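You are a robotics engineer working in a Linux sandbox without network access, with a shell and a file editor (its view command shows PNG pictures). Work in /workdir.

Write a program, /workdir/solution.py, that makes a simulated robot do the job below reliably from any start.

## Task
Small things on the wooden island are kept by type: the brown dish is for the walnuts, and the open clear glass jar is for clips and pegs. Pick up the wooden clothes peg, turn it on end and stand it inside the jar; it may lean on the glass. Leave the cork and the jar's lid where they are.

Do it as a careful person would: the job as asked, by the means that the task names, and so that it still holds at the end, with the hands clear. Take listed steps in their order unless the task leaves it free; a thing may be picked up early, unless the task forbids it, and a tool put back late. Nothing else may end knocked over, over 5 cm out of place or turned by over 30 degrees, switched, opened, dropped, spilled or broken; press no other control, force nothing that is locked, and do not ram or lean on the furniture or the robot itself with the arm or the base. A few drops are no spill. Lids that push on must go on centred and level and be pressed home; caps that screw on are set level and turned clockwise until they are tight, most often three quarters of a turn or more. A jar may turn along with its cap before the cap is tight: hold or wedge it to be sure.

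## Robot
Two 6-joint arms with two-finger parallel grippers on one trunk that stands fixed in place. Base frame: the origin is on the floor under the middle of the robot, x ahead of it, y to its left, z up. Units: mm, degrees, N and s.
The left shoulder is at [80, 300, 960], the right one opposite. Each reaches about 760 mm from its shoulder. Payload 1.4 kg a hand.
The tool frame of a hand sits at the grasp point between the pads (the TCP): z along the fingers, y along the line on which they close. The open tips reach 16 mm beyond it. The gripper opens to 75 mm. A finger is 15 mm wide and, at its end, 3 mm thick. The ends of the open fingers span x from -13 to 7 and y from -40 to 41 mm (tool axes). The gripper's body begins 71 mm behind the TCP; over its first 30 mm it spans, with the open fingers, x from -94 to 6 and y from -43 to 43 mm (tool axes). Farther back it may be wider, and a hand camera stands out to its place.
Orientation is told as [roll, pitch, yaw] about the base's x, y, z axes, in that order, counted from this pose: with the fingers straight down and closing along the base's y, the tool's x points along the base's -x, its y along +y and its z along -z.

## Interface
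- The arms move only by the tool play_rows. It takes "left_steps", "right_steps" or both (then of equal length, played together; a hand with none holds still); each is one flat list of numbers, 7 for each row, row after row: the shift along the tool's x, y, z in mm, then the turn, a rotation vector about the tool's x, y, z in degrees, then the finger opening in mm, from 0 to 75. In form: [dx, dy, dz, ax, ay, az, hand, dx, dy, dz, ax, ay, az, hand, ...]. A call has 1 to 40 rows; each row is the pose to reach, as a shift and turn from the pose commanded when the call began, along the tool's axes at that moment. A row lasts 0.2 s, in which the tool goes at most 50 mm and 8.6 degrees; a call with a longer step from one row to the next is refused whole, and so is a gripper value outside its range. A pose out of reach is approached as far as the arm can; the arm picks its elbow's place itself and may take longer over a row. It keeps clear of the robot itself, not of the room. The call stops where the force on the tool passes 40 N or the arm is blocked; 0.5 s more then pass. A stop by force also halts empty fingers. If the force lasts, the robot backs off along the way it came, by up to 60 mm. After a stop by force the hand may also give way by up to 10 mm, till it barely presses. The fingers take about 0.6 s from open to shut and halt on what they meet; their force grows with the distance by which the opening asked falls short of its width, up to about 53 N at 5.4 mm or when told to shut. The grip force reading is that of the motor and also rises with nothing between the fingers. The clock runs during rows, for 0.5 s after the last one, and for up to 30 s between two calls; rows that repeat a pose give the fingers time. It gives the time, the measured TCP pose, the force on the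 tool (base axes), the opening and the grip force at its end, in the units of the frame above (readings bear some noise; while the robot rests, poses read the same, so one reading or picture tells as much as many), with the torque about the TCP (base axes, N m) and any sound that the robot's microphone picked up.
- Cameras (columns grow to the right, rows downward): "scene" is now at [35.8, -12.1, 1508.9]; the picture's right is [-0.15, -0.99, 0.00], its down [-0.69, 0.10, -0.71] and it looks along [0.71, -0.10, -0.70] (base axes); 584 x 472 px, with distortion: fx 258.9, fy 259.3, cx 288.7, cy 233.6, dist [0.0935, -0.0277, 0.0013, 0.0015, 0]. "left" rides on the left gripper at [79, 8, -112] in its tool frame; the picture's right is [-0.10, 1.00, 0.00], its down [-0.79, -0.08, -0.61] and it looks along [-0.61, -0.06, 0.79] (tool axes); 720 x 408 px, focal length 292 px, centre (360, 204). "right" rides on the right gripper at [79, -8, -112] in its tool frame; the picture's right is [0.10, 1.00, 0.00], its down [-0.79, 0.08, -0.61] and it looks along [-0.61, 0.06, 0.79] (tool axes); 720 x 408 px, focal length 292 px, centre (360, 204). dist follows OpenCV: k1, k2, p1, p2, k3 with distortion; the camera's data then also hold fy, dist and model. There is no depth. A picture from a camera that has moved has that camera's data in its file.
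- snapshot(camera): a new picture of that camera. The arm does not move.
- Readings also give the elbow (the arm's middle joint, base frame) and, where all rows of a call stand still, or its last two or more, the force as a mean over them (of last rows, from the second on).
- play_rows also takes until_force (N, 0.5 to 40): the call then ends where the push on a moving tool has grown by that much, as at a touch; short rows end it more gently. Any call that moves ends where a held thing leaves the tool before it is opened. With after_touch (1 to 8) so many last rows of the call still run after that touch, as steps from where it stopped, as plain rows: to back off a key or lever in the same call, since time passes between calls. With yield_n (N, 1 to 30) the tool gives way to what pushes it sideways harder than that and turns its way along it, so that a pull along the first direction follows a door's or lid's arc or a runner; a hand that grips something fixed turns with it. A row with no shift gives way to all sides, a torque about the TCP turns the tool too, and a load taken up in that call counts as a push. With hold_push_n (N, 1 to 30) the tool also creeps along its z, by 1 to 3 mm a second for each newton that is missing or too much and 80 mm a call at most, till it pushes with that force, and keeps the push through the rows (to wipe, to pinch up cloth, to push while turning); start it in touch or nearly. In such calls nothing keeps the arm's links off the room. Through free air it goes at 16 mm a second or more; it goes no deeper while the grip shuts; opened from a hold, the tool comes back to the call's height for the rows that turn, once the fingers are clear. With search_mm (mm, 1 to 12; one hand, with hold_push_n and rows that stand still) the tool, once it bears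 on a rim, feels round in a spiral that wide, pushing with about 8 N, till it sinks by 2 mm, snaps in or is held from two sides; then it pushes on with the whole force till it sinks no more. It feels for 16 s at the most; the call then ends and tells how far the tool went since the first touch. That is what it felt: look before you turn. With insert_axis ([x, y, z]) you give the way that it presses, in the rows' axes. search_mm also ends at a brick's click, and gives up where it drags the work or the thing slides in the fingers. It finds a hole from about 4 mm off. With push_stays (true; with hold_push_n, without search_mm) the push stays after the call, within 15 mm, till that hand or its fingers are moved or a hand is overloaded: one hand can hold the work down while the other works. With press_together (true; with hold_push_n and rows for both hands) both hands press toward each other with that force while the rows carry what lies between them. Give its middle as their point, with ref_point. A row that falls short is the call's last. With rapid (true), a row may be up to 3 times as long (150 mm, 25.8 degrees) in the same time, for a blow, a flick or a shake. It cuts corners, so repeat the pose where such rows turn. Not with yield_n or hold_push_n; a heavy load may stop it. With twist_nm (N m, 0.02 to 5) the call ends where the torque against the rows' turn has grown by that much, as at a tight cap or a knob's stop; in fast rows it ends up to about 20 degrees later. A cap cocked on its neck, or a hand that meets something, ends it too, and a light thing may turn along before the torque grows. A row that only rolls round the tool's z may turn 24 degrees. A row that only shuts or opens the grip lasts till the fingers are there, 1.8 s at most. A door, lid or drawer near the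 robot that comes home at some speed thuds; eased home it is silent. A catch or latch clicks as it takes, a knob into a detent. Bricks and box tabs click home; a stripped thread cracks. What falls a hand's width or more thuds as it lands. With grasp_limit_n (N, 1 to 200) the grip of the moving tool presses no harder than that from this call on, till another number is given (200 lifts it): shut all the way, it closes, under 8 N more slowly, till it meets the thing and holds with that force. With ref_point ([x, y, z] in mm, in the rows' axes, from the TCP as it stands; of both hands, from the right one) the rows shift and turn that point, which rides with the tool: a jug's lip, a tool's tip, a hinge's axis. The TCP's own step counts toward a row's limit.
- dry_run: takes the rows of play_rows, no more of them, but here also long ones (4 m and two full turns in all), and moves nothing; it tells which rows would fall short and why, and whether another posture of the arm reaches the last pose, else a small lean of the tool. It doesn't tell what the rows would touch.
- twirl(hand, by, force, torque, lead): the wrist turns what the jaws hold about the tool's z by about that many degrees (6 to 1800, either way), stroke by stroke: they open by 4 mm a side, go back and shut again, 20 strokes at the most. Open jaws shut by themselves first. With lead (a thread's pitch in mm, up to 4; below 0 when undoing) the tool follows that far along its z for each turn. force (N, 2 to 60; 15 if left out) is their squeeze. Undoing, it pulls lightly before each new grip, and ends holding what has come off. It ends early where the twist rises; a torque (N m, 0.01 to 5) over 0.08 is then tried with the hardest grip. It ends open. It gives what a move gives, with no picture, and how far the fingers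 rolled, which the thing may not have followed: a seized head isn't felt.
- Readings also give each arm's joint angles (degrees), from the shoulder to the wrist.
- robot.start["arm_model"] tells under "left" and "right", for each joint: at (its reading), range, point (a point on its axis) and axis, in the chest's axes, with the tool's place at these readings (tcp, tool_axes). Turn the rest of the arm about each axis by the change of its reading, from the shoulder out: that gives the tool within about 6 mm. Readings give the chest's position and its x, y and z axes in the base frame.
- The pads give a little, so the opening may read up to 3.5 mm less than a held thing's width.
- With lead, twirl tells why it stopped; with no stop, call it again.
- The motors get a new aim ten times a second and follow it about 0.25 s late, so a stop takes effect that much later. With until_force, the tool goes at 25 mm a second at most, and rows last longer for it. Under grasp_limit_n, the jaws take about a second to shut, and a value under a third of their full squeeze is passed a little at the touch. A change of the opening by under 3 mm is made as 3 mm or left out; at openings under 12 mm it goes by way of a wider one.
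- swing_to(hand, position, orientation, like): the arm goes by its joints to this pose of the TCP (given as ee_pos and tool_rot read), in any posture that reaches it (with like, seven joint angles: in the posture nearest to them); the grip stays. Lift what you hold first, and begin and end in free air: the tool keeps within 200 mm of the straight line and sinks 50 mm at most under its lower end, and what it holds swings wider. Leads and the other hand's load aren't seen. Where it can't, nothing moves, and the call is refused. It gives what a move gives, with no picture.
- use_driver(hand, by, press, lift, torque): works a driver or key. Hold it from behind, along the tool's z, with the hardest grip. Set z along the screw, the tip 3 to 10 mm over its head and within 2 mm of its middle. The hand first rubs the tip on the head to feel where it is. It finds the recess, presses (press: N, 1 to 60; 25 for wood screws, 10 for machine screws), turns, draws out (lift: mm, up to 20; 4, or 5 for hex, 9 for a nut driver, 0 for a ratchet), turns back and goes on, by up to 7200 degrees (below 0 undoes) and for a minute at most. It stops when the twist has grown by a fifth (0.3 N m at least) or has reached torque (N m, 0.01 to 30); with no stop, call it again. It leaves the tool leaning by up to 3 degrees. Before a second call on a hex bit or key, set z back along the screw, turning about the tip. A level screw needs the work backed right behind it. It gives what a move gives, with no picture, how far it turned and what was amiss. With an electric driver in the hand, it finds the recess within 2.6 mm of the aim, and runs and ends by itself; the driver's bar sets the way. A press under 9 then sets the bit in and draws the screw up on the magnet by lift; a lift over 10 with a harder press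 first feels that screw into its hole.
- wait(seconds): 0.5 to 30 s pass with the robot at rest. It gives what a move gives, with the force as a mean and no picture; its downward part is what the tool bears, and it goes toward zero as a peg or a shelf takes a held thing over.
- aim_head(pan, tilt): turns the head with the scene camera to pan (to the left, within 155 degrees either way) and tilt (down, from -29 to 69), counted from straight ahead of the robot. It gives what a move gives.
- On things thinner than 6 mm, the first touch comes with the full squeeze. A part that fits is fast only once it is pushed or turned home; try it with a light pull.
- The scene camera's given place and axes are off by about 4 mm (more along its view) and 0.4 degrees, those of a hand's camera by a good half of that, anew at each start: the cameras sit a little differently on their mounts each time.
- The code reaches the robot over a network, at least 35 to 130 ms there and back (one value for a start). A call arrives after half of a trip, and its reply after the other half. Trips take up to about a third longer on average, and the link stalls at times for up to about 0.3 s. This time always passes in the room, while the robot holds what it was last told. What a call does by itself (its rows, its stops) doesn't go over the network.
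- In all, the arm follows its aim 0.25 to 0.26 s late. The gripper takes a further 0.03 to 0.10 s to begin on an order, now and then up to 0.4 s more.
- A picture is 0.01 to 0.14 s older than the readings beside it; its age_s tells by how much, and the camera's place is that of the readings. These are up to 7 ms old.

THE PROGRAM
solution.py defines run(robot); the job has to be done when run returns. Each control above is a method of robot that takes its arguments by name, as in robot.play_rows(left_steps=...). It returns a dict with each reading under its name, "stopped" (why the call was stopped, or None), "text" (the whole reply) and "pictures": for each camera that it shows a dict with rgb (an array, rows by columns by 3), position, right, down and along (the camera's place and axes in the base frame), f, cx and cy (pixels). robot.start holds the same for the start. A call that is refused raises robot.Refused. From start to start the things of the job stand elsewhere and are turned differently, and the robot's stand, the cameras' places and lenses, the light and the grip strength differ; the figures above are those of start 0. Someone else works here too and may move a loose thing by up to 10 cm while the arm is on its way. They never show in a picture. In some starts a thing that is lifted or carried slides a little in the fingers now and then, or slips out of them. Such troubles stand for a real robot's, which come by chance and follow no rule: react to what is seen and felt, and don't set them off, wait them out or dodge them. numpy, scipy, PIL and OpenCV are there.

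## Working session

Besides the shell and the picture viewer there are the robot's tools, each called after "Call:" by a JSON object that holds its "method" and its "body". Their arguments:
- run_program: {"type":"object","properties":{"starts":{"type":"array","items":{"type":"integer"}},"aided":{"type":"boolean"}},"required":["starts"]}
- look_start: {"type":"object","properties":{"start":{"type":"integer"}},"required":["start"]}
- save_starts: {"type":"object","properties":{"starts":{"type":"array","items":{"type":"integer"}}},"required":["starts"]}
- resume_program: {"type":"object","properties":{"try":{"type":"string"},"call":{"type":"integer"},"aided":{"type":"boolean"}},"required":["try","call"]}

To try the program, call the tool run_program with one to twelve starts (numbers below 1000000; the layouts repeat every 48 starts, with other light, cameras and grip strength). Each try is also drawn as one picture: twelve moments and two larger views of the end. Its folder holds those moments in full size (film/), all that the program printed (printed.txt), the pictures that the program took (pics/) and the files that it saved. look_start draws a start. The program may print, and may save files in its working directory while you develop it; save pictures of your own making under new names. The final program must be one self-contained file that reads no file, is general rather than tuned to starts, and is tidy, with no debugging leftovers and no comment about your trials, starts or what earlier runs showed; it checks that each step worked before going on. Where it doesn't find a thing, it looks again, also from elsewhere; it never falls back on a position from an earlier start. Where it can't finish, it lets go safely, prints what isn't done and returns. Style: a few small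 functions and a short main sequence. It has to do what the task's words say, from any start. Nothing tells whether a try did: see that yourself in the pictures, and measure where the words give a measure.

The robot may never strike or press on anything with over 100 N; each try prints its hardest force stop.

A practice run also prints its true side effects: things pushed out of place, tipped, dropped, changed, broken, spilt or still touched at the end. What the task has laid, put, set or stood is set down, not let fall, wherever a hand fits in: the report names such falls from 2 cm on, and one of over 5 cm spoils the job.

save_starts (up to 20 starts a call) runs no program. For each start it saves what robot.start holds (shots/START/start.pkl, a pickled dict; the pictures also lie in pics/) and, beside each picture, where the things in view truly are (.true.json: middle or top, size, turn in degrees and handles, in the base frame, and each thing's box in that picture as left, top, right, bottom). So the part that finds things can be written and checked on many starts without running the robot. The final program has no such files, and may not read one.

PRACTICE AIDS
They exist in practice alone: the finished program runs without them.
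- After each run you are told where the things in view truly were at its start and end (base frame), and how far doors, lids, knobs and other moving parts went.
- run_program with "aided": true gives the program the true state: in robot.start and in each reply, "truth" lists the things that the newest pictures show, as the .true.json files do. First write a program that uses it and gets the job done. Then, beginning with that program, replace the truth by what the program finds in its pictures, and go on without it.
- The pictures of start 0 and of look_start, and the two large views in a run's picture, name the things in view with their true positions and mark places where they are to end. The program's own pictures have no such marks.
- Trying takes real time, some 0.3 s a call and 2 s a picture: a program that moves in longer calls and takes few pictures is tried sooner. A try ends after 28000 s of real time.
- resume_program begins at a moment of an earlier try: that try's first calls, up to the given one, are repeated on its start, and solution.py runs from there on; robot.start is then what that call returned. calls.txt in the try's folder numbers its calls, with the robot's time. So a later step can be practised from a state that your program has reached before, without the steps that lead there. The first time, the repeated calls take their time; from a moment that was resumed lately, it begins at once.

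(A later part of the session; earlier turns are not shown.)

```bash
cd /workdir; ls; ls dev src runs; wc -l src/*.py dev/aid.py; cat src/a_head.py src/b_arm.py
```

```text
dev
pics
runs
shots
solution.py
src
src_v1
start0
view
dev:
aid.py
cam.py
clut.py
crop.py
det.py
det2.py
jarfit.py
kin.py
lib0.py
mont.py
offplan.py
pegshape.py
plan.py
rect.py
show.py
summ.py
tips.py

runs:
003_start0
004_start0
009_start3
009_start4
010_start0
010_start11
010_start2
011_start110
011_start118
011_start13
011_start17
011_start25
011_start28
011_start49
011_start53
011_start58
011_start7
011_start74
011_start77

src:
a_head.py
b_arm.py
c_see.py
d_plan.py
e_job.py
   43 src/a_head.py
  143 src/b_arm.py
   55 src/c_see.py
  162 src/d_plan.py
   90 src/e_job.py
   45 dev/aid.py
  538 total
"""Stand the wooden clothes peg on end inside the glass jar.

The jar is deeper than the peg is long, so the fingers must hold the peg by one end, with the hand
tilted, and follow it into the mouth. Where the peg lies so that no arm can take it that way, it is
first laid down at a free spot where one can. Units: mm and degrees, in the base frame.
"""
from collections import namedtuple
from itertools import product

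import cv2
import numpy as np
from scipy import ndimage
from scipy.spatial.transform import Rotation

UP = np.array([0., 0., 1.])
TABLE, TABLE_THICKNESS = 920., 42.
CRUISE = TABLE + 185  # the hand travels at this height or above
PEG_LENGTH = 72.
JAR_HEIGHT, JAR_FLOOR, JAR_RADIUS = 89., 4., 33.
JAR_RINGS = [(27., 87.7), (27.5, 82.8), (28., 77.8), (28.2, 4.)]  # radius and height of the pale rings

TIP = np.array([0., 0., 16.])  # middle of the fingertips, tool frame
TIP_CORNER = np.array([6., 0., 16.])  # their corner on the camera's side, which goes deepest into the jar
CAMERA = np.array([79., 0., -112.])
SIGHT = np.array([-0.28, 0., 0.96])  # from the camera to the middle of what the fingers leave free of its picture
END_GRIP = 13.  # length of the peg that is left behind that corner
OPEN, AJAR, SQUEEZE = 36., 19., 25.
JOINT_LOW = np.array([-148, -88, 22, -88, 2, -112])
JOINT_HIGH = np.array([173, 118, 175, 88, 178, 112])
PARKED = (0, -12, 72, 82, 75, -90)  # joint angles with the hand out of the scene camera's view

CELL = 2.
MAP_X, MAP_Y = np.arange(240, 1000, CELL), np.arange(-520, 520, CELL)
MAP = np.stack(np.meshgrid(MAP_X, MAP_Y, [TABLE], indexing='ij'), -1)[:, :, 0]

Scene = namedtuple('Scene', 'eye front clutter jar peg heading', defaults=(np.zeros(3), None, None))
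Way = namedtuple('Way', 'cost direction tilt forward depth')
Grasp = namedtuple('Grasp', 'hand turn skew tilt lean offset')


class Setback(Exception):
    """A step did not work; the job goes on from a fresh look at the table."""


# ---------------------------------------------------------------- arm geometry

def euler(order, *angles):
    angles = np.stack(np.broadcast_arrays(*angles), -1)
    matrices = Rotation.from_euler(order, angles.reshape(-1, len(order)), degrees=True).as_matrix()
    return matrices.reshape(angles.shape[:-1] + (3, 3))


def unit(vectors):
    return vectors / np.maximum(np.linalg.norm(vectors, axis=-1, keepdims=True), 1e-9)


def placed(points, position, axes):
    """Points of a body at each of the given poses."""
    return position[..., None, :] + points @ np.swapaxes(axes, -1, -2)


def tool_axes(heading, tilt, lean=0):
    """Fingers down and tool x along the heading, then tilted towards the heading and leaned across it."""
    return euler('ZXY', heading, lean, -np.asarray(tilt)) * [1, -1, -1]


def shoulder(side):
    return np.array([60., 300. * side, 960.])


def tool_pose(side, joints):
    swing, lift, elbow, bend, yaw, roll = np.moveaxis(joints, -1, 0)
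    fore = lift + elbow - 90
    links = ((0, [20, 0, 0]), (lift, [0, 0, 264]), (fore, [245, 0, 60]), (fore + bend, [74, 0, 0]))
    wrist = shoulder(side) + sum(euler('ZY', -side * swing, pitch) @ link for pitch, link in links)
    axes = euler('ZYZ', -side * swing, fore + bend, side * (yaw - 90)) @ euler('YZ', 90, -side * roll)
    return wrist + axes @ [44, 0, 166.3], axes


def joints_for(side, position, axes):
    """Elbow-up joint angles for tool poses; a pose that is too far gets a straight elbow."""
    wrist = position - axes @ [44, 0, 166.3] - shoulder(side)
    swing = np.degrees(np.arctan2(wrist[..., 1], wrist[..., 0]))
    local = euler('Z', -swing) @ axes
    pitch = np.arctan2(-local[..., 2, 2], local[..., 0, 2])
    yaw = np.arcsin(np.clip(local[..., 1, 2], -1, 1))
    roll = np.arctan2(local[..., 1, 0], local[..., 1, 1])
    out = np.hypot(wrist[..., 0], wrist[..., 1]) - 20 - 74 * np.cos(pitch)
    rise = wrist[..., 2] + 74 * np.sin(pitch)
    upper, fore = 264, np.hypot(245, 60)
    fold = np.arccos(np.clip((out ** 2 + rise ** 2 - upper ** 2 - fore ** 2) / (2 * upper * fore), -1, 1))
    lift = np.arctan2(out, rise) - np.arctan2(fore * np.sin(fold), upper + fore * np.cos(fold))
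    elbow = fold + np.arctan2(60, 245)
    angles = [lift, elbow, pitch - lift - elbow + np.pi / 2, np.pi / 2 + side * yaw, -side * roll]
    return np.stack([-side * swing, *np.degrees(angles)], -1)


def spare(side, position, axes):
    """Degrees left to the nearest joint limit; below zero the pose is out of reach."""
    joints = joints_for(side, position, axes)
    return np.minimum(joints - JOINT_LOW, JOINT_HIGH - joints).min(-1)


def raised(side, joints):
    """A posture over the given one in which the hand is clear of the things on the table."""
    position, axes = tool_pose(side, np.array(joints, float))
    position[2] = max(position[2], CRUISE)
    joints = np.clip(joints_for(side, position, axes), JOINT_LOW + 8, JOINT_HIGH - 4)
    while tool_pose(side, joints)[0][2] < CRUISE - 1 and joints[1] > -40:
        joints[1] -= 1
    return joints


class Hand:
    """One arm with its gripper and camera. Every move starts from the measured pose."""

    def __init__(self, robot, name):
        self.robot, self.name, self.side = robot, name, 1 if name == 'left' else -1
        self.state, self.opening = robot.start, 75.

    def read(self, key):
        return np.array(self.state[f'{self.name}_{key}'])

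    def pose(self):
        return self.read('ee_pos'), euler('xyz', *self.read('tool_rot')) * [-1, 1, -1]

    def holds_peg(self):
        return self.opening == 0 and 7 < self.read('grip_width') < 16

    def play(self, positions, axes, **options):
        """Go through the poses."""
        for first in range(0, len(positions), 38):
            here, facing = self.pose()
            shifts = (positions[first:first + 38] - here) @ facing
            turns = Rotation.from_matrix(facing.T @ axes[first:first + 38]).as_rotvec(degrees=True)
            rows = np.column_stack([shifts, turns, np.full(len(shifts), self.opening)])
            steps = np.vstack([rows, rows[-1]]).ravel().tolist()
            self.state = self.robot.play_rows(**{f'{self.name}_steps': steps}, **options)
            if self.state['stopped']:
                raise Setback(f'the {self.name} arm was stopped: {self.state["stopped"]}')

    def line(self, position, axes, step=15., **options):
        here, facing = self.pose()
        turn = Rotation.from_matrix(axes @ facing.T).as_rotvec(degrees=True)
        count = int(max(np.linalg.norm(position - here) / step, np.linalg.norm(turn) / 4)) + 1
        share = np.linspace(0, 1, count + 1)[1:, None]
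        turned = Rotation.from_rotvec(share * turn, degrees=True).as_matrix() @ facing
        self.play(here + share * (position - here), turned, **options)

    def settle(self, position, axes, within=2.5, step=15.):
        """Go straight to a pose and make up for the joints' sag. Small turns are left out: friction spoils them."""
        for _ in range(3):
            here, facing = self.pose()
            askew = np.abs(facing - axes).max() > 0.06
            if askew or np.linalg.norm(here - position) > within:
                self.line(position, axes if askew else facing, step)

    def travel(self, goal):
        """Go by the joints to another posture, over the top of the things on the table."""
        start = np.delete(self.read('joint angles'), 2)
        if np.abs(start - goal).max() < 3:
            return
        stations = [start, raised(self.side, start), raised(self.side, goal), np.array(goal, float)]
        path = np.vstack([np.linspace(a, b, 200) for a, b in zip(stations, stations[1:])])
        positions, axes = tool_pose(self.side, path)
        effort = np.maximum.reduce([np.linalg.norm(np.diff(positions, axis=0), axis=1) / 30,
                                    np.linalg.norm(np.diff(axes, axis=0), axis=(1, 2)) / 0.13,
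                                    np.abs(np.diff(path, axis=0)).max(1) / 6]).cumsum()
        rows = np.searchsorted(effort, np.linspace(0, effort[-1], int(effort[-1]) + 2)[1:]) + 1
        self.play(positions[rows], axes[rows])

    def go(self, position, axes):
        self.travel(joints_for(self.side, position, axes))

    def grip(self, opening):
        self.opening = opening
        self.line(*self.pose(), grasp_limit_n=SQUEEZE)

    def touch_down(self, seconds):
        """Let the hand creep down until it rests lightly on the table."""
        here, facing = self.pose()
        rows = int(seconds * 5)
        self.play(np.tile(here, (rows, 1)), np.tile(facing, (rows, 1, 1)), hold_push_n=3, insert_axis=(-UP @ facing).tolist())

    def look(self):
        return self.robot.snapshot(camera=self.name)['pictures'][self.name]
```

```bash
cd /workdir; cat src/c_see.py src/d_plan.py
```

```text
# ---------------------------------------------------------------- pictures

def project(picture, points):
    offset = points - picture['position']
    depth = np.maximum(offset @ picture['along'], 1.)
    x, y = offset @ picture['right'] / depth, offset @ picture['down'] / depth
    if 'dist' in picture:
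        k1, k2, p1, p2, k3 = picture['dist']
        r2 = np.minimum(x * x + y * y, 3.)
        stretch = 1 + r2 * (k1 + r2 * (k2 + r2 * k3))
        x, y = (x * stretch + 2 * p1 * x * y + p2 * (r2 + 2 * x * x),
                y * stretch + 2 * p2 * x * y + p1 * (r2 + 2 * y * y))
    pixels = [picture['f'] * x + picture['cx'], picture.get('fy', picture['f']) * y + picture['cy']]
    return np.stack(pixels, -1).astype(np.float32)


def blur(image, sigma):
    return cv2.GaussianBlur(image, (0, 0), sigma)


def slopes(image):
    return cv2.Sobel(image, -1, 1, 0) / 8, cv2.Sobel(image, -1, 0, 1) / 8


def from_above(picture, height=0.):
    """The picture's log colours, drawn on the map of the table at that height."""
    colours = np.log(picture['rgb'].astype(np.float32) + 10)
    return cv2.remap(colours, project(picture, MAP + height * UP), None, cv2.INTER_CUBIC, borderMode=cv2.BORDER_REPLICATE)


def front_edge(picture):
    """The x at which the island's top begins, from the step between the dark cabinet and the top's lower edge."""
    strip = blur(from_above(picture, -TABLE_THICKNESS).mean(2), 1)[MAP_X < 660][:, np.abs(MAP_Y) < 150]
    return MAP_X[np.median(np.diff(strip, axis=0), axis=1).argmax()]


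def clutter_map(picture, front, known=()):
    """From 0 to 1: where things show, apart from the known ones. Grain and reflections have no corners."""
    across, along = slopes(blur(from_above(picture) @ np.float32([0.45, 0.35, 0.2]), 1.2))
    strong = np.sqrt(blur(across ** 2 + along ** 2, 3))
    across, along = across - ndimage.median_filter(across, (51, 1)), along - ndimage.median_filter(along, (1, 51))
    a, b, c = blur(across ** 2, 4), blur(across * along, 4), blur(along ** 2, 4)
    corners = np.sqrt(np.maximum((a + c) / 2 - np.hypot((a - c) / 2, b), 0))
    clutter = np.clip(np.maximum((corners - 0.011) / 0.010, (strong - 0.045) / 0.03), 0, 1)
    clutter[MAP_X < front + 16] = 0
    for *ends, width in known:
        cells = [(behind(picture['position'], end) - MAP[0, 0])[1::-1] / CELL for end in ends]
        cv2.line(clutter, *np.int32(cells), 0, int(width / CELL))
    return cv2.dilate(clutter, cv2.getStructuringElement(cv2.MORPH_ELLIPSE, (13, 13)))


def behind(eye, points):
    """The places on the table that the points hide from the eye."""
    return eye + (points - eye) * (eye[2] - TABLE) / (eye[2] - points[..., 2:])


# ---------------------------------------------------------------- choosing poses

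def hand_outline():
    """Points on the outside of the fingers, the gripper's body, the wrist and the camera (tool frame)."""
    fingers = [(x, y * (OPEN / 2 + 2 + (16 - z) * (0.3 if x > 0 else 0.15)), z) for z in range(16, -69, -14)
               for x in (6, (z - 17) / 2, z - 23) for y in (-1, 1)]
    body = product((-94, -69, -44, -19, 6), (-43, -21, 0, 21, 43), (-71, -101))
    wrist = [(-44 + 36 * np.cos(a), 36 * np.sin(a), z) for a in np.arange(8) * np.pi / 4 for z in (-135, -170, -205)]
    camera = product((30, 50, 70, 96), (-20, 0, 20), (-106, -126))
    return np.array([*fingers, *body, *wrist, *camera], float)


HAND = hand_outline()
WOBBLE = 0.08 * np.linalg.norm(HAND - TIP, axis=1)  # how far each point may lie from where it is read


def azimuth(vector):
    return np.degrees(np.arctan2(vector[..., 1], vector[..., 0]))


def outward(side, position):
    return unit((position - shoulder(side)) * [1, 1, 0])


def clutter_at(scene, points):
    return ndimage.map_coordinates(scene.clutter, np.moveaxis((points - MAP[0, 0])[..., :2], -1, 0) / CELL, order=0)


def risk(scene, position, axes):
    """The cost of coming near things at each pose; about 200 where the hand may well touch one.

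    A point is blocked where the scene camera saw a thing both in its direction and on the table under it.
    """
    points = placed(HAND, position, axes) - WOBBLE[:, None] * UP
    blocked = np.minimum(clutter_at(scene, points), clutter_at(scene, behind(scene.eye, points)))
    from_jar = np.linalg.norm((points - scene.jar)[..., :2], axis=-1) - JAR_RADIUS - WOBBLE
    from_jar = np.maximum(from_jar, points[..., 2] - TABLE - JAR_HEIGHT).min(-1)
    danger = np.maximum.reduce([blocked.max(-1) * (0.8 + 3 * blocked.mean(-1)), 1 - from_jar / 20,
                                (TABLE + 2 - points[..., 2].min(-1)) / 8 - 0.5]).clip(0)
    return 50 * danger + 150 * danger ** 3


def view_pose(scene, hand, target, nearest):
    """How poor the best view of the target by the hand's camera is, and the pose for it."""
    tilt, distance = np.array(list(product(range(5, 60, 3), range(nearest, 700, 20)))).T
    axes = tool_axes(azimuth(shoulder(hand.side) - target), -tilt)
    position = target - distance[:, None] * (axes @ SIGHT) - axes @ CAMERA
    usable = (spare(hand.side, position, axes) > 6) & (position[:, 2] > CRUISE - 10)
    cost = np.where(usable, distance + 2 * np.abs(tilt - 15) + 3 * risk(scene, position, axes), np.inf)
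    return cost.min(), position[cost.argmin()], axes[cost.argmin()]


def mouth_pose(side, direction, target, point, least_tilt):
    """The steepest pose, tilted that way, that brings a point of the tool to the target; and its tilt."""
    tilts = np.arange(least_tilt, 96)
    axes = tool_axes(direction + 180, -tilts)
    position = target - axes @ point
    room = spare(side, position, axes)
    best = np.argmax(np.minimum(room, 8))
    return position[best], axes[best], tilts[best] if room[best] > 0 else np.inf


def way_in(scene, hand):
    """The hand's best way into the jar: the fingertips' corner ends that far past the mouth's middle and that deep."""
    ways = [Way(np.inf, 0, 45, 0, 0)]
    for aside, forward in product(range(-32, 33, 8), (8, 0, -8, -16)):
        direction = azimuth(scene.jar - shoulder(hand.side)) + aside
        target = scene.jar + euler('Z', direction) @ [forward, 0, JAR_HEIGHT - 4]
        position, axes, tilt = mouth_pose(hand.side, direction, target, TIP_CORNER, 45)
        if np.isfinite(tilt):
            depth = (forward + 20) / np.tan(np.radians(tilt)) - 3.5
            near = risk(scene._replace(jar=np.zeros(3)), position - (depth - 4) * UP, axes)
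            ways.append(Way(2.5 * (25 - depth) + abs(aside) / 3 + near, direction, tilt, forward, depth))
    return min(ways)


def grasp_pose(grasp, centre, heading):
    """The tool's pose with the fingertips on the table, on both sides of the peg."""
    axes = tool_axes(heading + grasp.turn + grasp.skew, grasp.tilt, grasp.lean)
    along = euler('Z', heading + grasp.turn)[..., 0]
    rise = 6.5 * np.abs(axes[..., 2, 0]) + OPEN / 2 * np.abs(axes[..., 2, 1])
    return centre + np.asarray(grasp.offset)[..., None] * along + rise[..., None] * UP - axes @ TIP, axes


def hover_over(side, position):
    """A place above the given one; far out it lies nearer the shoulder, to stay within reach."""
    far = np.clip(np.linalg.norm(position - shoulder(side), axis=-1, keepdims=True) - 380, 0, 140) / 4
    return position + 60 * UP - far * outward(side, position)


def grasp_cost(scene, grasp, centre, heading):
    """How awkward each grasp is; infinite where it is out of reach."""
    side = grasp.hand.side
    position, axes = grasp_pose(grasp, centre, heading)
    hover = hover_over(side, position)
    room = np.minimum.reduce([spare(side, p, axes) for p in (position, position + 14 * UP, hover)])
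    cost, usable = np.full(room.shape, np.inf), room > 2
    if usable.any():
        near = np.max([risk(scene, p[usable], axes[usable]) for p in (position, hover, hover + 40 * UP)], 0)
        cost[usable] = near + 2 * np.maximum(10 - room[usable], 0)
    return cost + np.abs(grasp.lean) + np.square(grasp.lean) / 20 + np.square(grasp.skew) / 50


def end_grasps(scene, hand, skews, leans, less_tilts):
    """The hand's grasps at the peg's ends, and how awkward each is at the jar."""
    way = way_in(scene, hand)
    tilt = np.clip(92 - way.tilt - way.forward, 10, 30)
    turn, skew, less, lean = np.array(list(product((0, 180), skews, less_tilts, leans))).T
    offset = np.full(len(turn), END_GRIP - 5 - PEG_LENGTH / 2)
    return Grasp(hand, turn, skew, tilt - less, lean, offset), way.cost + less + np.abs(skew) / 2


def middle_grasps(hand):
    choices = product((0, 180), range(-36, 37, 9), range(-50, 31, 5), range(-18, 19, 6), range(-24, 25, 8))
    grasps = Grasp(hand, *np.array(list(choices)).T)
    return grasps, np.square(grasps.tilt + 5) / 120 + np.square(grasps.offset) / 30


def cheapest(scene, grasps, extra):
    """The cost of the best of the given grasps, and that grasp."""
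    cost = grasp_cost(scene, grasps, scene.peg, scene.heading) + extra
    return cost.min(), Grasp(grasps.hand, *(values[cost.argmin()] for values in grasps[1:]))


def choose_spot(scene, hands, grasp):
    """Cost, place and heading for laying the held peg down so that it can be taken by its end, or brought nearer."""
    x, y, heading = np.array(list(product(np.arange(scene.front + 45, scene.front + 260, 20),
                                          range(-260, 261, 20), range(0, 360, 12)))).T
    spots = np.column_stack([x, y, np.full(len(x), TABLE)])
    cost = grasp_cost(scene, grasp._replace(skew=0), spots, heading) + np.linalg.norm(spots - scene.peg, axis=1) / 40
    cost += np.maximum(scene.front + 100 - x, 0) / 8
    for along in np.linspace(-0.6, 0.6, 5) * PEG_LENGTH:
        point = spots + along * euler('Z', heading)[..., 0]
        cost += 60 * clutter_at(scene, point) + 60 * (np.linalg.norm(point - scene.jar, axis=1) < JAR_RADIUS + 45)
    keep = np.argsort(cost)[:1500]
    spots, heading, cost, onward = spots[keep], heading[keep], cost[keep], [np.full(len(keep), 999.)]
    for hand in hands:
        grasps, extra = end_grasps(scene, hand, (0,), (-4, 0, 4), (0,))
        reach = spots - shoulder(hand.side)
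        askew = np.abs(np.sin(np.radians(azimuth(reach) - heading)))
        onward.append(extra[0] + grasp_cost(scene, grasps, spots[:, None], heading[:, None]).min(1))
        onward.append(extra[0] + np.linalg.norm(reach, axis=1) / 8 + 30 * askew)
    cost += np.min(onward, 0)
    return cost.min(), spots[cost.argmin()], heading[cost.argmin()]


def choose_grasp(scene, hands, detour):
    """The best grasp, and where to lay the peg down with it: nowhere, if it is one at the peg's end."""
    options = []
    for hand in hands:
        at_ends = end_grasps(scene, hand, range(-20, 21, 5), range(-8, 9, 4), (0, 4, 8))
        options.append((*cheapest(scene, *at_ends), None))
        cost, grasp = cheapest(scene, *middle_grasps(hand))
        if np.isfinite(cost):
            onward, *spot = choose_spot(scene, hands, grasp)
            options.append((cost + onward + detour, grasp, spot))
    cost, grasp, spot = min(options, key=lambda option: option[0])
    if cost > 900:
        raise Setback('no arm has a way to the peg')
    return grasp, spot
```

```bash
cd /workdir; cat src/e_job.py dev/aid.py dev/cam.py dev/mont.py
```

```text
# ---------------------------------------------------------------- the steps of the job

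def approach(hand, position, axes):
    hover = hover_over(hand.side, position)
    hand.go(hover, axes)
    hand.settle(hover, axes, within=8)


def back_off(hand):
    here, facing = hand.pose()
    hand.line(here + 14 * UP, facing)
    hand.line(hover_over(hand.side, here), facing)


def pick_up(scene, grasp):
    """Close in on the peg by the hand's camera, grip it and lift it."""
    hand, centre, heading = grasp.hand, scene.peg, scene.heading
    hand.opening = OPEN
    approach(hand, *grasp_pose(grasp, centre, heading))
    for lift, search in ((28, 25), (14, 6)):
        centre, heading = see_peg(hand, centre, heading, search)
        if np.linalg.norm((centre - scene.peg)[:2]) > 30:
            raise Setback('the peg has moved')
        position, axes = grasp_pose(grasp, centre, heading)
        hand.settle(position + lift * UP, axes)
    see_peg(hand, centre, heading, 3)
    hand.touch_down(2.4)
    see_peg(hand, centre, heading, 3)
    hand.grip(AJAR + abs(grasp.skew) / 4)
    hand.touch_down(0.8)
    hand.grip(0)
    back_off(hand)
    if not hand.holds_peg():
        raise Setback('the fingers missed the peg')


def lay_down(grasp, spot, heading):
    hand = grasp.hand
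    position, axes = grasp_pose(grasp._replace(skew=0), spot, heading)
    approach(hand, position, axes)
    hand.settle(position + 22 * UP, axes, within=5)
    hand.touch_down(3.2)
    hand.grip(OPEN)
    back_off(hand)


def stand_in_jar(scene, grasp):
    hand, way = grasp.hand, way_in(scene, grasp.hand)
    mouth = scene.jar + JAR_HEIGHT * UP
    foot = held_peg(hand, grasp)
    hand.go(*view_pose(scene, hand, mouth, 240)[1:])
    mouth = see_jar(hand, mouth)

    def pose(share, forward, height):
        target = mouth + euler('Z', way.direction) @ [forward, 0, height]
        return mouth_pose(hand.side, way.direction, target, foot + share * (TIP_CORNER - foot), way.tilt)[:2]

    for stage in ((0, -25, 30), (0, 0, 10), (0.6, way.forward / 2, 0)):
        hand.settle(*pose(*stage), within=3, step=10)
        mouth = see_jar(hand, mouth)
    hand.settle(*pose(1, way.forward, -way.depth), step=5)
    see_jar(hand, mouth)
    hand.grip(AJAR)
    hand.line(*pose(1, way.forward - 12, 14), step=6)
    hand.line(*pose(1, -50, 45))
    see_jar(hand, mouth)
    hand.opening = 75
    hand.go(*view_pose(scene, hand, scene.jar + 40 * UP, 240)[1:])
    see_jar(hand, mouth)


def run(robot):
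    hands = [Hand(robot, 'left'), Hand(robot, 'right')]
    for attempt in range(6):
        try:
            scene = survey(robot, hands)
            grasp, spot = choose_grasp(scene, hands, 25 + 10 * attempt)
            print(grasp.hand.name, np.array(grasp[1:]), spot, way_in(scene, grasp.hand))
            for hand in hands:
                if hand is not grasp.hand:
                    hand.travel(PARKED)
            pick_up(scene, grasp)
            if spot is None:
                stand_in_jar(scene, grasp)
                return
            lay_down(grasp, *spot)
        except Setback as setback:
            print('SETBACK', setback)

import pickle
LOG=[]; TRUTH={}; RNG=np.random.default_rng(1)
def note(r):
    for t in r.get('truth',[]):
        if 'centre' in t: TRUTH[t['name']]=t
        elif 'top' in t: TRUTH['goal']=t
def log(tag,hand,pic,**kw):
    LOG.append(dict(tag=tag,hand=hand and hand.name,pic=pic,pose=hand and hand.pose(),width=hand and hand.read('grip_width'),truth=dict(TRUTH),**kw))
class Spy:
    def __init__(s,robot): s.robot=robot; s.start=robot.start; s.Refused=robot.Refused; note(s.start)
    def __getattr__(s,n):
        def f(**kw):
            kw={k:v for k,v in kw.items() if v is not None}
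            r=getattr(s.robot,n)(**kw); note(r)
            if n=='play_rows':
                h='left' if 'left_steps' in kw else 'right'; rows=kw[h+'_steps']
                print(f" {r['clock']} {h[0]} n{len(rows)//7} {'T' if 'hold_push_n' in kw else 'd'}{np.linalg.norm(rows[-7:-4]):.1f}",r[h+'_ee_pos'],r[h+'_ft_force'],r[h+'_grip_width'],np.round(r[h+'_joint angles']).astype(int),r['text'].split('clock')[0].strip()[:110])
            return r
        return f
def survey(robot,hands):
    for h in hands: h.opening=75; h.travel(PARKED)
    robot.aim_head(pan=0,tilt=48)
    pic=robot.snapshot(camera='scene')['pictures']['scene']; log('scene',None,pic)
    front=front_edge(pic); scene=Scene(pic['position'],front,clutter_map(pic,front))
    t=TRUTH['clothes peg']; peg=np.array([*t['centre'][:2],TABLE]); jar=np.array([*TRUTH['goal']['top'][:2],TABLE])
    for tag,target in (('viewjar',jar+40*UP),('viewpeg',peg)):
        views=[view_pose(scene,h,target,280) for h in hands]; k=int(np.argmin([v[0] for v in views]))
        hands[1-k].travel(PARKED); hands[k].go(*views[k][1:]); log(tag,hands[k],hands[k].look(),target=target)
    t=TRUTH['clothes peg']; peg=np.array([*t['centre'][:2],TABLE]); jar=np.array([*TRUTH['goal']['top'][:2],TABLE])
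    print('truth',t,jar); half=euler('Z',t['yaw'])[:,0]*36
    return Scene(pic['position'],front,clutter_map(pic,front,[(peg-half,peg+half,64),(jar,jar+89*UP,110)]),jar,peg,t['yaw'])
def see_peg(hand,centre,heading,search):
    log('peg',hand,hand.look(),centre=centre,heading=heading,search=search); t=TRUTH['clothes peg']; print('peg',t['centre'],t['yaw'],t['tilt'])
    return np.array([*t['centre'][:2],TABLE+4]),heading+(t['yaw']-heading+90)%180-90
def held_peg(hand,grasp):
    log('held',hand,hand.look(),grasp=tuple(grasp[1:])); print('held',TRUTH['clothes peg'])
    return np.array([2,0,13])+60*np.array([np.cos(np.radians(grasp.tilt)),0,np.sin(np.radians(grasp.tilt))])
def see_jar(hand,mouth):
    log('jar',hand,hand.look(),mouth=mouth); t=TRUTH['clothes peg']; print('jar',TRUTH['goal']['top'],'peg',t['centre'],t['tilt'],t['foot_top_z'])
    return np.array([*TRUTH['goal']['top'][:2],TABLE+JAR_HEIGHT+5])
_run=run
def run(robot):
    try: _run(Spy(robot))
    finally: pickle.dump(LOG,open('log.pkl','wb'))
import numpy as np, cv2, json, pickle
def project(p,P):
    P=np.asarray(P,float); d=P-np.asarray(p['position'])
    z=d@np.asarray(p['along']); x=d@np.asarray(p['right'])/z; y=d@np.asarray(p['down'])/z
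    if 'dist' in p:
        k1,k2,p1,p2,k3=p['dist']; r2=x*x+y*y; k=1+k1*r2+k2*r2*r2+k3*r2**3
        x,y=x*k+2*p1*x*y+p2*(r2+2*x*x), y*k+p1*(r2+2*y*y)+2*p2*x*y
    return np.stack([p['f']*x+p['cx'],p.get('fy',p['f'])*y+p['cy']],-1)
def truth(i):
    d={}
    for c in ('scene','left','right'):
        for x in json.load(open(f'/workdir/shots/{i}/pics/000_{c}.true.json'))['things']:
            if 'centre' in x: d.setdefault(x['name'],x)
            elif 'top' in x: d.setdefault('goal',x)
    return d
def start(i): return pickle.load(open(f'/workdir/shots/{i}/start.pkl','rb'))
def load(path):
    p=json.load(open(path[:-4]+'.json')); p['rgb']=cv2.imread(path)[...,::-1].copy()
    for k in ('position','right','down','along'): p[k]=np.array(p[k])
    return p
def rectify(p,o,a,b,ar,br,s):
    A,B=np.meshgrid(np.arange(ar[0],ar[1],1/s),np.arange(br[0],br[1],1/s))
    uv=project(p,np.asarray(o)+A[...,None]*a+B[...,None]*b).astype(np.float32)
    return cv2.remap(p['rgb'],uv[...,0],uv[...,1],cv2.INTER_CUBIC)
import cv2,glob,numpy as np,sys
def mont(ims,out,cols=2):
    h=max(i.shape[0] for i in ims); w=max(i.shape[1] for i in ims)
    ims=[cv2.copyMakeBorder(i,0,h-i.shape[0],0,w-i.shape[1],0) for i in ims]
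    while len(ims)%cols: ims.append(ims[0]*0)
    cv2.imwrite(out,np.vstack([np.hstack(ims[i:i+cols]) for i in range(0,len(ims),cols)]))
if __name__=='__main__':
    fs=sorted(f for f in glob.glob(sys.argv[1]+'/pics/*.png') if 'scene' not in f and '000_' not in f)
    a,b=(int(sys.argv[2]),int(sys.argv[3])) if len(sys.argv)>2 else (0,99)
    ims=[]
    for f in fs[a:b]:
        im=cv2.imread(f); cv2.putText(im,f.split('/')[-1],(5,400),0,0.6,(0,255,0),2); ims.append(im)
    print(len(fs)); mont(ims,'/workdir/view/a.png')
```

```bash
cd /workdir; cat dev/det2.py dev/jarfit.py; for s in 58 77; do echo == $s; cut -c1-200 runs/011_start$s/printed.txt | grep -n -i -E "setback|stop|force|left the|slip|^left|^right|^truth" | head -40; done
```

```text
from det import *
UP=np.array([0,0,1.])
def sample(image,uv):
    uv=uv.astype(np.float32)
    return cv2.remap(image,uv,None,cv2.INTER_LINEAR)
def jar_lines(view,n=20):
    t=np.linspace(0,2*np.pi,n,endpoint=False)
    out=np.stack([np.cos(t),np.sin(t),0*t],1); 
    P=[r*out+h*UP for r,h in RINGS]; T=[np.cross(UP,out)]*4
    W=[np.full(n,w/n) for w in WR]
    return np.vstack(P),np.vstack(T),np.concatenate(W)
WR=[.2,.1,.15,.25]
def jar_score(pic,H,feet,s=4,ww=.3):
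    P,T,W=jar_lines(None)
    pts=feet[:,None]+P; tan=np.broadcast_to(T,pts.shape)
    side=np.cross(feet-pic['position'],UP); side/=np.linalg.norm(side,axis=1)[:,None]
    hs=np.linspace(8,60,5)
    wall=np.concatenate([feet[:,None]+k*32*side[:,None]+hs[:,None]*UP for k in (-1,1)],1)
    pts=np.concatenate([pts,wall],1).astype(np.float32); tan=np.concatenate([tan,np.broadcast_to(UP,wall.shape)],1)
    W=np.r_[W,np.full(10,-ww/10)]
    uv=project(pic,pts); d=project(pic,pts+tan)-uv; d/=np.linalg.norm(d,axis=2)[...,None]
    h=sample(H,uv)
    across=h[...,0]*d[...,1]**2-2*h[...,1]*d[...,0]*d[...,1]+h[...,2]*d[...,0]**2
    along=h[...,0]+h[...,2]-across
    return (-across/(np.abs(across)+np.abs(along)+s))@W
def hess(pic,sg):
    b=blur(pic['rgb'][...,2].astype(np.float32),sg)
    return np.dstack([cv2.Sobel(b,-1,*o,ksize=3)/4*sg**2 for o in ((2,0),(1,1),(0,2))])
if __name__=='__main__':
  xs=np.arange(330,850,5.); ys=np.arange(-350,350,5.)
  G=np.stack(np.meshgrid(xs,ys,[TABLE],indexing='ij'),-1).reshape(-1,3)
  for sg,s in ((1.0,2),(0.8,2),(1.0,4)):
    rows=[]
    for i in IDS:
        p=start(i)['pictures']['scene']; g=np.array(truth(i)['goal']['top'][:2])
        S=jar_score(p,hess(p,sg),G,s); near=np.linalg.norm(G[:,:2]-g,axis=1)<25
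        a=np.where(near,S,-9).argmax(); b=np.where(near,-9,S).argmax()
        rows.append((S[a],S[b],i,*(G[a,:2]-g),*(G[b,:2]-g)))
    R=np.array(rows); np.set_printoptions(precision=2,suppress=True,linewidth=150)
    print(sg,s);print(R[np.argsort(R[:,0]-R[:,1])][:5]); print(np.median(R,0),R[:,3:5].std(0),np.abs(R[:,3:5]).max(0),R[:,1].max(),R[:,0].min())
import sys,glob; sys.path.insert(0,'/workdir/dev')
from cam import *; from kin import *; from mont import mont
from scipy.optimize import minimize
from scipy.ndimage import map_coordinates
np.set_printoptions(precision=2,suppress=True)
views=[load(f'/workdir/runs/004_start0/pics/{f}.png') for f in ('026_right','022_right','030_left')]
t=np.linspace(0,2*np.pi,90,endpoint=False)
def pts(g,v):
    P=np.concatenate([np.stack([r*np.cos(t),r*np.sin(t),0*t+z],1) for r,z in g])
    return P@rot([v[3],v[4],0],1).T+np.array([501,-147,1009])+v[:3]
def feat(p,s):
    b=cv2.GaussianBlur(p['rgb'][...,2].astype(np.float32),(0,0),0.7)
    th=cv2.morphologyEx(b,cv2.MORPH_TOPHAT,cv2.getStructuringElement(2,(11,11)))
    return cv2.GaussianBlur(np.tanh(th/50),(0,0),s)
def sc(p,F,g,v):
    uv=project(p,pts(g,v)); return map_coordinates(F,uv.T[::-1],order=1).mean()
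g=np.array([(27,-1.3),(28,-6.5),(28,-11.5),(29,-85.)])
rng=np.random.default_rng(0); V=[]
for p in views:
    F=feat(p,2); c=rng.normal(size=(6000,5))*[7,7,7,3,3]; s=np.array([sc(p,F,g,v) for v in c])
    F=feat(p,1); res=[minimize(lambda v:-sc(p,F,g,v),v,method='Powell') for v in c[np.argsort(-s)[:8]]]
    r=min(res,key=lambda r:r.fun); print(r.x,r.fun); V.append(r.x)
Fs=[feat(p,0.8) for p in views]
def G(x): return np.array([(x[0],-1.3),(x[1],x[2]),(x[3],x[4]),(x[5],-85)])
x=np.r_[27,28,-6.5,28,-11.5,29,np.ravel(V)]
r=minimize(lambda x:-sum(sc(p,F,G(x),x[6+5*k:11+5*k]) for k,(p,F) in enumerate(zip(views,Fs))),x,method='BFGS',options={'eps':0.02})
x=r.x; print(G(x),x[6:].reshape(-1,5),r.fun)
ims=[]
for k,(p,box) in enumerate(zip(views,((290,0,430,175),(290,0,450,160),(10,60,180,250)))):
    im=cv2.resize(p['rgb'][box[1]:box[3],box[0]:box[2],::-1],None,fx=3,fy=3,interpolation=cv2.INTER_CUBIC)
    for u in (project(p,pts(G(x),x[6+5*k:11+5*k]))-box[:2]+.5)*3: cv2.circle(im,tuple(u.astype(int)),1,(255,0,0),-1)
    ims.append(im)
mont(ims,'/workdir/view/a.png',3)
== 58
5:truth {'name': 'clothes peg', 'centre': [567.0, 140.0, 925.0], 'size': [72.0, 12.0, 10.0], 'yaw': -49.0, 'tilt': 0, 'foot_top_z': [920.0, 930.0]} [519. -31. 920.]
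6:left [180   0 -25   0   0] [array([423., 140., 920.]), np.float64(36.0)] Way(cost=np.float64(1.2499999999999911), direction=np.float64(-35.79661340573624), tilt=np.int64(45), forward=8, depth=np.float
17:SETBACK the left arm was stopped: stopped in row 3 (left hand): the force on the tool passed its limit at 40 N (the readings are from after the stop); the commanded pose is now the measured one
21:truth {'name': 'clothes peg', 'centre': [567.0, 140.0, 925.0], 'size': [72.0, 12.0, 10.0], 'yaw': -49.0, 'tilt': 0, 'foot_top_z': [920.0, 930.0]} [519. -31. 920.]
22:left [180  18 -25 -12   0] [array([403.,   0., 920.]), np.float64(252.0)] Way(cost=np.float64(1.2499999999999911), direction=np.float64(-35.79661340573624), tilt=np.int64(45), forward=8, depth=np.floa
49:truth {'name': 'clothes peg', 'centre': [394.0, 9.0, 925.0], 'size': [72.0, 12.0, 10.0], 'yaw': -103.0, 'tilt': 0, 'foot_top_z': [920.0, 930.0]} [519. -31. 920.]
50:left [  0.   0.  30.   0. -28.] None Way(cost=np.float64(1.2499999999999911), direction=np.float64(-35.79661340573624), tilt=np.int64(45), forward=8, depth=np.float64(24.500000000000004))
65:SETBACK the fingers missed the peg
70:truth {'name': 'clothes peg', 'centre': [401.0, 6.0, 925.0], 'size': [72.0, 12.0, 10.0], 'yaw': -117.0, 'tilt': 0, 'foot_top_z': [920.0, 930.0]} [519. -31. 920.]
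71:left [  0.  10.  30.   0. -28.] None Way(cost=np.float64(1.2499999999999911), direction=np.float64(-35.79661340573624), tilt=np.int64(45), forward=8, depth=np.float64(24.500000000000004))
86:SETBACK the fingers missed the peg
91:truth {'name': 'clothes peg', 'centre': [407.0, 2.0, 925.0], 'size': [72.0, 12.0, 10.0], 'yaw': -131.0, 'tilt': 0, 'foot_top_z': [920.0, 930.0]} [519. -31. 920.]
92:left [  0.  15.  30.   4. -28.] None Way(cost=np.float64(1.2499999999999911), direction=np.float64(-35.79661340573624), tilt=np.int64(45), forward=8, depth=np.float64(24.500000000000004))
108:SETBACK the fingers missed the peg
112:truth {'name': 'clothes peg', 'centre': [412.0, -2.0, 925.0], 'size': [72.0, 12.0, 10.0], 'yaw': -143.0, 'tilt': 0, 'foot_top_z': [920.0, 930.0]} [519. -31. 920.]
113:left [180. -10.  30.   0. -28.] None Way(cost=np.float64(1.2499999999999911), direction=np.float64(-35.79661340573624), tilt=np.int64(45), forward=8, depth=np.float64(24.500000000000004))
130:SETBACK the fingers missed the peg
== 77
6:truth {'name': 'clothes peg', 'centre': [597.0, 66.0, 925.0], 'size': [72.0, 12.0, 10.0], 'yaw': -2.0, 'tilt': 0, 'foot_top_z': [920.0, 930.0]} [629. -71. 920.]
7:left [180   0 -35   0   0] [array([507., -60., 920.]), np.float64(324.0)] Way(cost=np.float64(34.03033978369648), direction=np.float64(-33.10519829971435), tilt=np.int64(62), forward=8, depth=np.float
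16:SETBACK the left arm was stopped: stopped in row 3 (left hand): the force on the tool passed its limit at 40 N (the readings are from after the stop); the commanded pose is now the measured one
21:truth {'name': 'clothes peg', 'centre': [597.0, 66.0, 925.0], 'size': [72.0, 12.0, 10.0], 'yaw': -2.0, 'tilt': 0, 'foot_top_z': [920.0, 930.0]} [629. -71. 920.]
22:left [180   0 -35   0   0] [array([507., -60., 920.]), np.float64(324.0)] Way(cost=np.float64(34.03033978369648), direction=np.float64(-33.10519829971435), tilt=np.int64(62), forward=8, depth=np.float
48:truth {'name': 'clothes peg', 'centre': [507.0, -64.0, 925.0], 'size': [72.0, 12.0, 10.0], 'yaw': -39.0, 'tilt': 0, 'foot_top_z': [920.0, 930.0]} [629. -71. 920.]
49:right [  0.   5.  30.   0. -28.] None Way(cost=np.float64(10.399928352864123), direction=np.float64(21.92283541918291), tilt=np.int64(49), forward=8, depth=np.float64(20.84002865885435))
```

```bash
cd /workdir; for d in runs/010* runs/011*; do echo == $d; cut -c1-170 $d/printed.txt | grep -E "SETBACK|^left|^right" ; done
```

```text
== runs/010_start0
left [180  18 -45  -6 -16] [array([465.,  40., 920.]), np.float64(336.0)] Way(cost=np.float64(14.565117676349502), direction=np.float64(-45.38712775415095), tilt=np.int64
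right [  0.   0.  30.   4. -28.] None Way(cost=np.float64(1.2499999999999911), direction=np.float64(19.133643205905482), tilt=np.int64(45), forward=8, depth=np.float64(24
SETBACK the right arm was stopped: stopped in row 5 (right hand): the held thing left the tool; the commanded pose is now the measured one
left [  0   9 -25 -12  -8] [array([445.,  40., 920.]), np.float64(156.0)] Way(cost=np.float64(14.565117676349502), direction=np.float64(-45.38712775415095), tilt=np.int64
right [180.   5.  30.   0. -28.] None Way(cost=np.float64(1.2499999999999911), direction=np.float64(19.133643205905482), tilt=np.int64(45), forward=8, depth=np.float64(24
== runs/010_start11
right [  0   0 -45   0   0] [array([ 545., -260.,  920.]), np.float64(120.0)] Way(cost=np.float64(51.74802840807196), direction=np.float64(16.963591459667352), tilt=np.in
SETBACK the peg has moved
right [  0   9 -45   0   0] [array([ 545., -260.,  920.]), np.float64(120.0)] Way(cost=np.float64(52.87356616330059), direction=np.float64(16.963591459667352), tilt=np.in
right [180.   0.  10.   4. -28.] None Way(cost=np.float64(52.45382577879644), direction=np.float64(16.963591459667352), tilt=np.int64(74), forward=8, depth=np.float64(4.5
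== runs/010_start2
left [  0.  10.  30.  -4. -28.] None Way(cost=np.float64(1.2499999999999911), direction=np.float64(-36.930293736805055), tilt=np.int64(45), forward=8, depth=np.float64(24
SETBACK the left arm was stopped: stopped in row 6 (left hand): the held thing left the tool; the commanded pose is now the measured one
left [  0.  10.  30.   0. -28.] None Way(cost=np.float64(1.2499999999999911), direction=np.float64(-36.930293736805055), tilt=np.int64(45), forward=8, depth=np.float64(24
SETBACK the peg has moved
left [  0.   0.  26.   0. -28.] None Way(cost=np.float64(1.2499999999999911), direction=np.float64(-36.930293736805055), tilt=np.int64(45), forward=8, depth=np.float64(24
SETBACK the left arm was stopped: stopped in row 5 (left hand): the held thing left the tool; the commanded pose is now the measured one
left [  0.   0.  30.   0. -28.] None Way(cost=np.float64(1.2499999999999911), direction=np.float64(-36.930293736805055), tilt=np.int64(45), forward=8, depth=np.float64(24
== runs/011_start110
left [180. -15.  30.   8. -28.] None Way(cost=np.float64(50.103867146569044), direction=np.float64(-9.789676869631553), tilt=np.int64(45), forward=8, depth=np.float64(24.
== runs/011_start118
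right [  0   0 -25   0   0] [array([437.,  60., 920.]), np.float64(216.0)] Way(cost=np.float64(1.2499999999999911), direction=np.float64(31.512787382331744), tilt=np.int6
SETBACK the peg has moved
left [  0.   0.  30.   8. -28.] None Way(cost=np.float64(1.2499999999999911), direction=np.float64(-33.240477699141586), tilt=np.int64(45), forward=8, depth=np.float64(24
== runs/011_start13
right [  0  36 -50   0  24] [array([ 439., -140.,  920.]), np.float64(144.0)] Way(cost=np.float64(1.2499999999999911), direction=np.float64(38.16359986648772), tilt=np.in
SETBACK the fingers missed the peg
left [ 0 18  5 18  0] [array([479., 220., 920.]), np.float64(228.0)] Way(cost=np.float64(6.583333333333324), direction=np.float64(-51.95866314430391), tilt=np.int64(45), 
left [180.   0.  30.   0. -28.] None Way(cost=np.float64(1.2499999999999911), direction=np.float64(-35.95866314430391), tilt=np.int64(45), forward=8, depth=np.float64(24.
== runs/011_start17
right [  0   9 -40   6   0] [array([421.,  60., 920.]), np.float64(288.0)] Way(cost=np.float64(1.2499999999999911), direction=np.float64(28.267701783569095), tilt=np.int6
right [180.   0.  30.   0. -28.] None Way(cost=np.float64(1.2499999999999911), direction=np.float64(28.267701783569095), tilt=np.int64(45), forward=8, depth=np.float64(24
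== runs/011_start25
left [180   0 -30   0   0] [array([487., 160., 920.]), np.float64(276.0)] Way(cost=np.float64(66.8755668237038), direction=np.float64(-24.295776370658), tilt=np.int64(85)
left [  0.   0.  10.   4. -28.] None Way(cost=np.float64(66.8755668237038), direction=np.float64(-24.295776370658), tilt=np.int64(85), forward=0, depth=np.float64(-1.7502
== runs/011_start28
left [180  18 -40 -12   0] [array([527., 160., 920.]), np.float64(276.0)] Way(cost=np.float64(1.2499999999999911), direction=np.float64(-30.17790681315258), tilt=np.int64
SETBACK the peg has moved
left [180  36 -45  -6   0] [array([527., 160., 920.]), np.float64(276.0)] Way(cost=np.float64(2.121975942630843), direction=np.float64(-30.17790681315258), tilt=np.int64(
left [180  18 -45 -12   0] [array([ 427., -100.,  920.]), np.float64(324.0)] Way(cost=np.float64(1.2499999999999911), direction=np.float64(-30.17790681315258), tilt=np.in
right [  0.   0.  30.   0. -28.] None Way(cost=np.float64(1.2499999999999911), direction=np.float64(36.504702863615236), tilt=np.int64(45), forward=8, depth=np.float64(24
== runs/011_start49
right [  0.  10.  30.   8. -28.] None Way(cost=np.float64(1.2499999999999911), direction=np.float64(19.06919353734813), tilt=np.int64(45), forward=8, depth=np.float64(24.
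== runs/011_start53
left [  0  -9 -30   0   0] [array([431.,  60., 920.]), np.float64(108.0)] Way(cost=np.float64(8.221716899151215), direction=np.float64(-31.896097130344984), tilt=np.int64
right [  0.   0.  30.   0. -28.] None Way(cost=np.float64(1.2499999999999911), direction=np.float64(28.08967395048986), tilt=np.int64(45), forward=8, depth=np.float64(24.
== runs/011_start58
left [180   0 -25   0   0] [array([423., 140., 920.]), np.float64(36.0)] Way(cost=np.float64(1.2499999999999911), direction=np.float64(-35.79661340573624), tilt=np.int64(
SETBACK the left arm was stopped: stopped in row 3 (left hand): the force on the tool passed its limit at 40 N (the readings are from after the stop); the commanded pose 
left [180  18 -25 -12   0] [array([403.,   0., 920.]), np.float64(252.0)] Way(cost=np.float64(1.2499999999999911), direction=np.float64(-35.79661340573624), tilt=np.int64
left [  0.   0.  30.   0. -28.] None Way(cost=np.float64(1.2499999999999911), direction=np.float64(-35.79661340573624), tilt=np.int64(45), forward=8, depth=np.float64(24.
SETBACK the fingers missed the peg
left [  0.  10.  30.   0. -28.] None Way(cost=np.float64(1.2499999999999911), direction=np.float64(-35.79661340573624), tilt=np.int64(45), forward=8, depth=np.float64(24.
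SETBACK the fingers missed the peg
left [  0.  15.  30.   4. -28.] None Way(cost=np.float64(1.2499999999999911), direction=np.float64(-35.79661340573624), tilt=np.int64(45), forward=8, depth=np.float64(24.
SETBACK the fingers missed the peg
left [180. -10.  30.   0. -28.] None Way(cost=np.float64(1.2499999999999911), direction=np.float64(-35.79661340573624), tilt=np.int64(45), forward=8, depth=np.float64(24.
SETBACK the fingers missed the peg
== runs/011_start7
right [  0.  15.  30.   8. -28.] None Way(cost=np.float64(1.2499999999999911), direction=np.float64(25.60721724721195), tilt=np.int64(45), forward=8, depth=np.float64(24.
== runs/011_start74
left [180.  10.  30.   8. -28.] None Way(cost=np.float64(3.6517857635048223), direction=np.float64(-34.91346831534622), tilt=np.int64(46), forward=8, depth=np.float64(23.
== runs/011_start77
left [180   0 -35   0   0] [array([507., -60., 920.]), np.float64(324.0)] Way(cost=np.float64(34.03033978369648), direction=np.float64(-33.10519829971435), tilt=np.int64(
SETBACK the left arm was stopped: stopped in row 3 (left hand): the force on the tool passed its limit at 40 N (the readings are from after the stop); the commanded pose 
left [180   0 -35   0   0] [array([507., -60., 920.]), np.float64(324.0)] Way(cost=np.float64(34.03033978369648), direction=np.float64(-33.10519829971435), tilt=np.int64(
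right [  0.   5.  30.   0. -28.] None Way(cost=np.float64(10.399928352864123), direction=np.float64(21.92283541918291), tilt=np.int64(49), forward=8, depth=np.float64(20.
```

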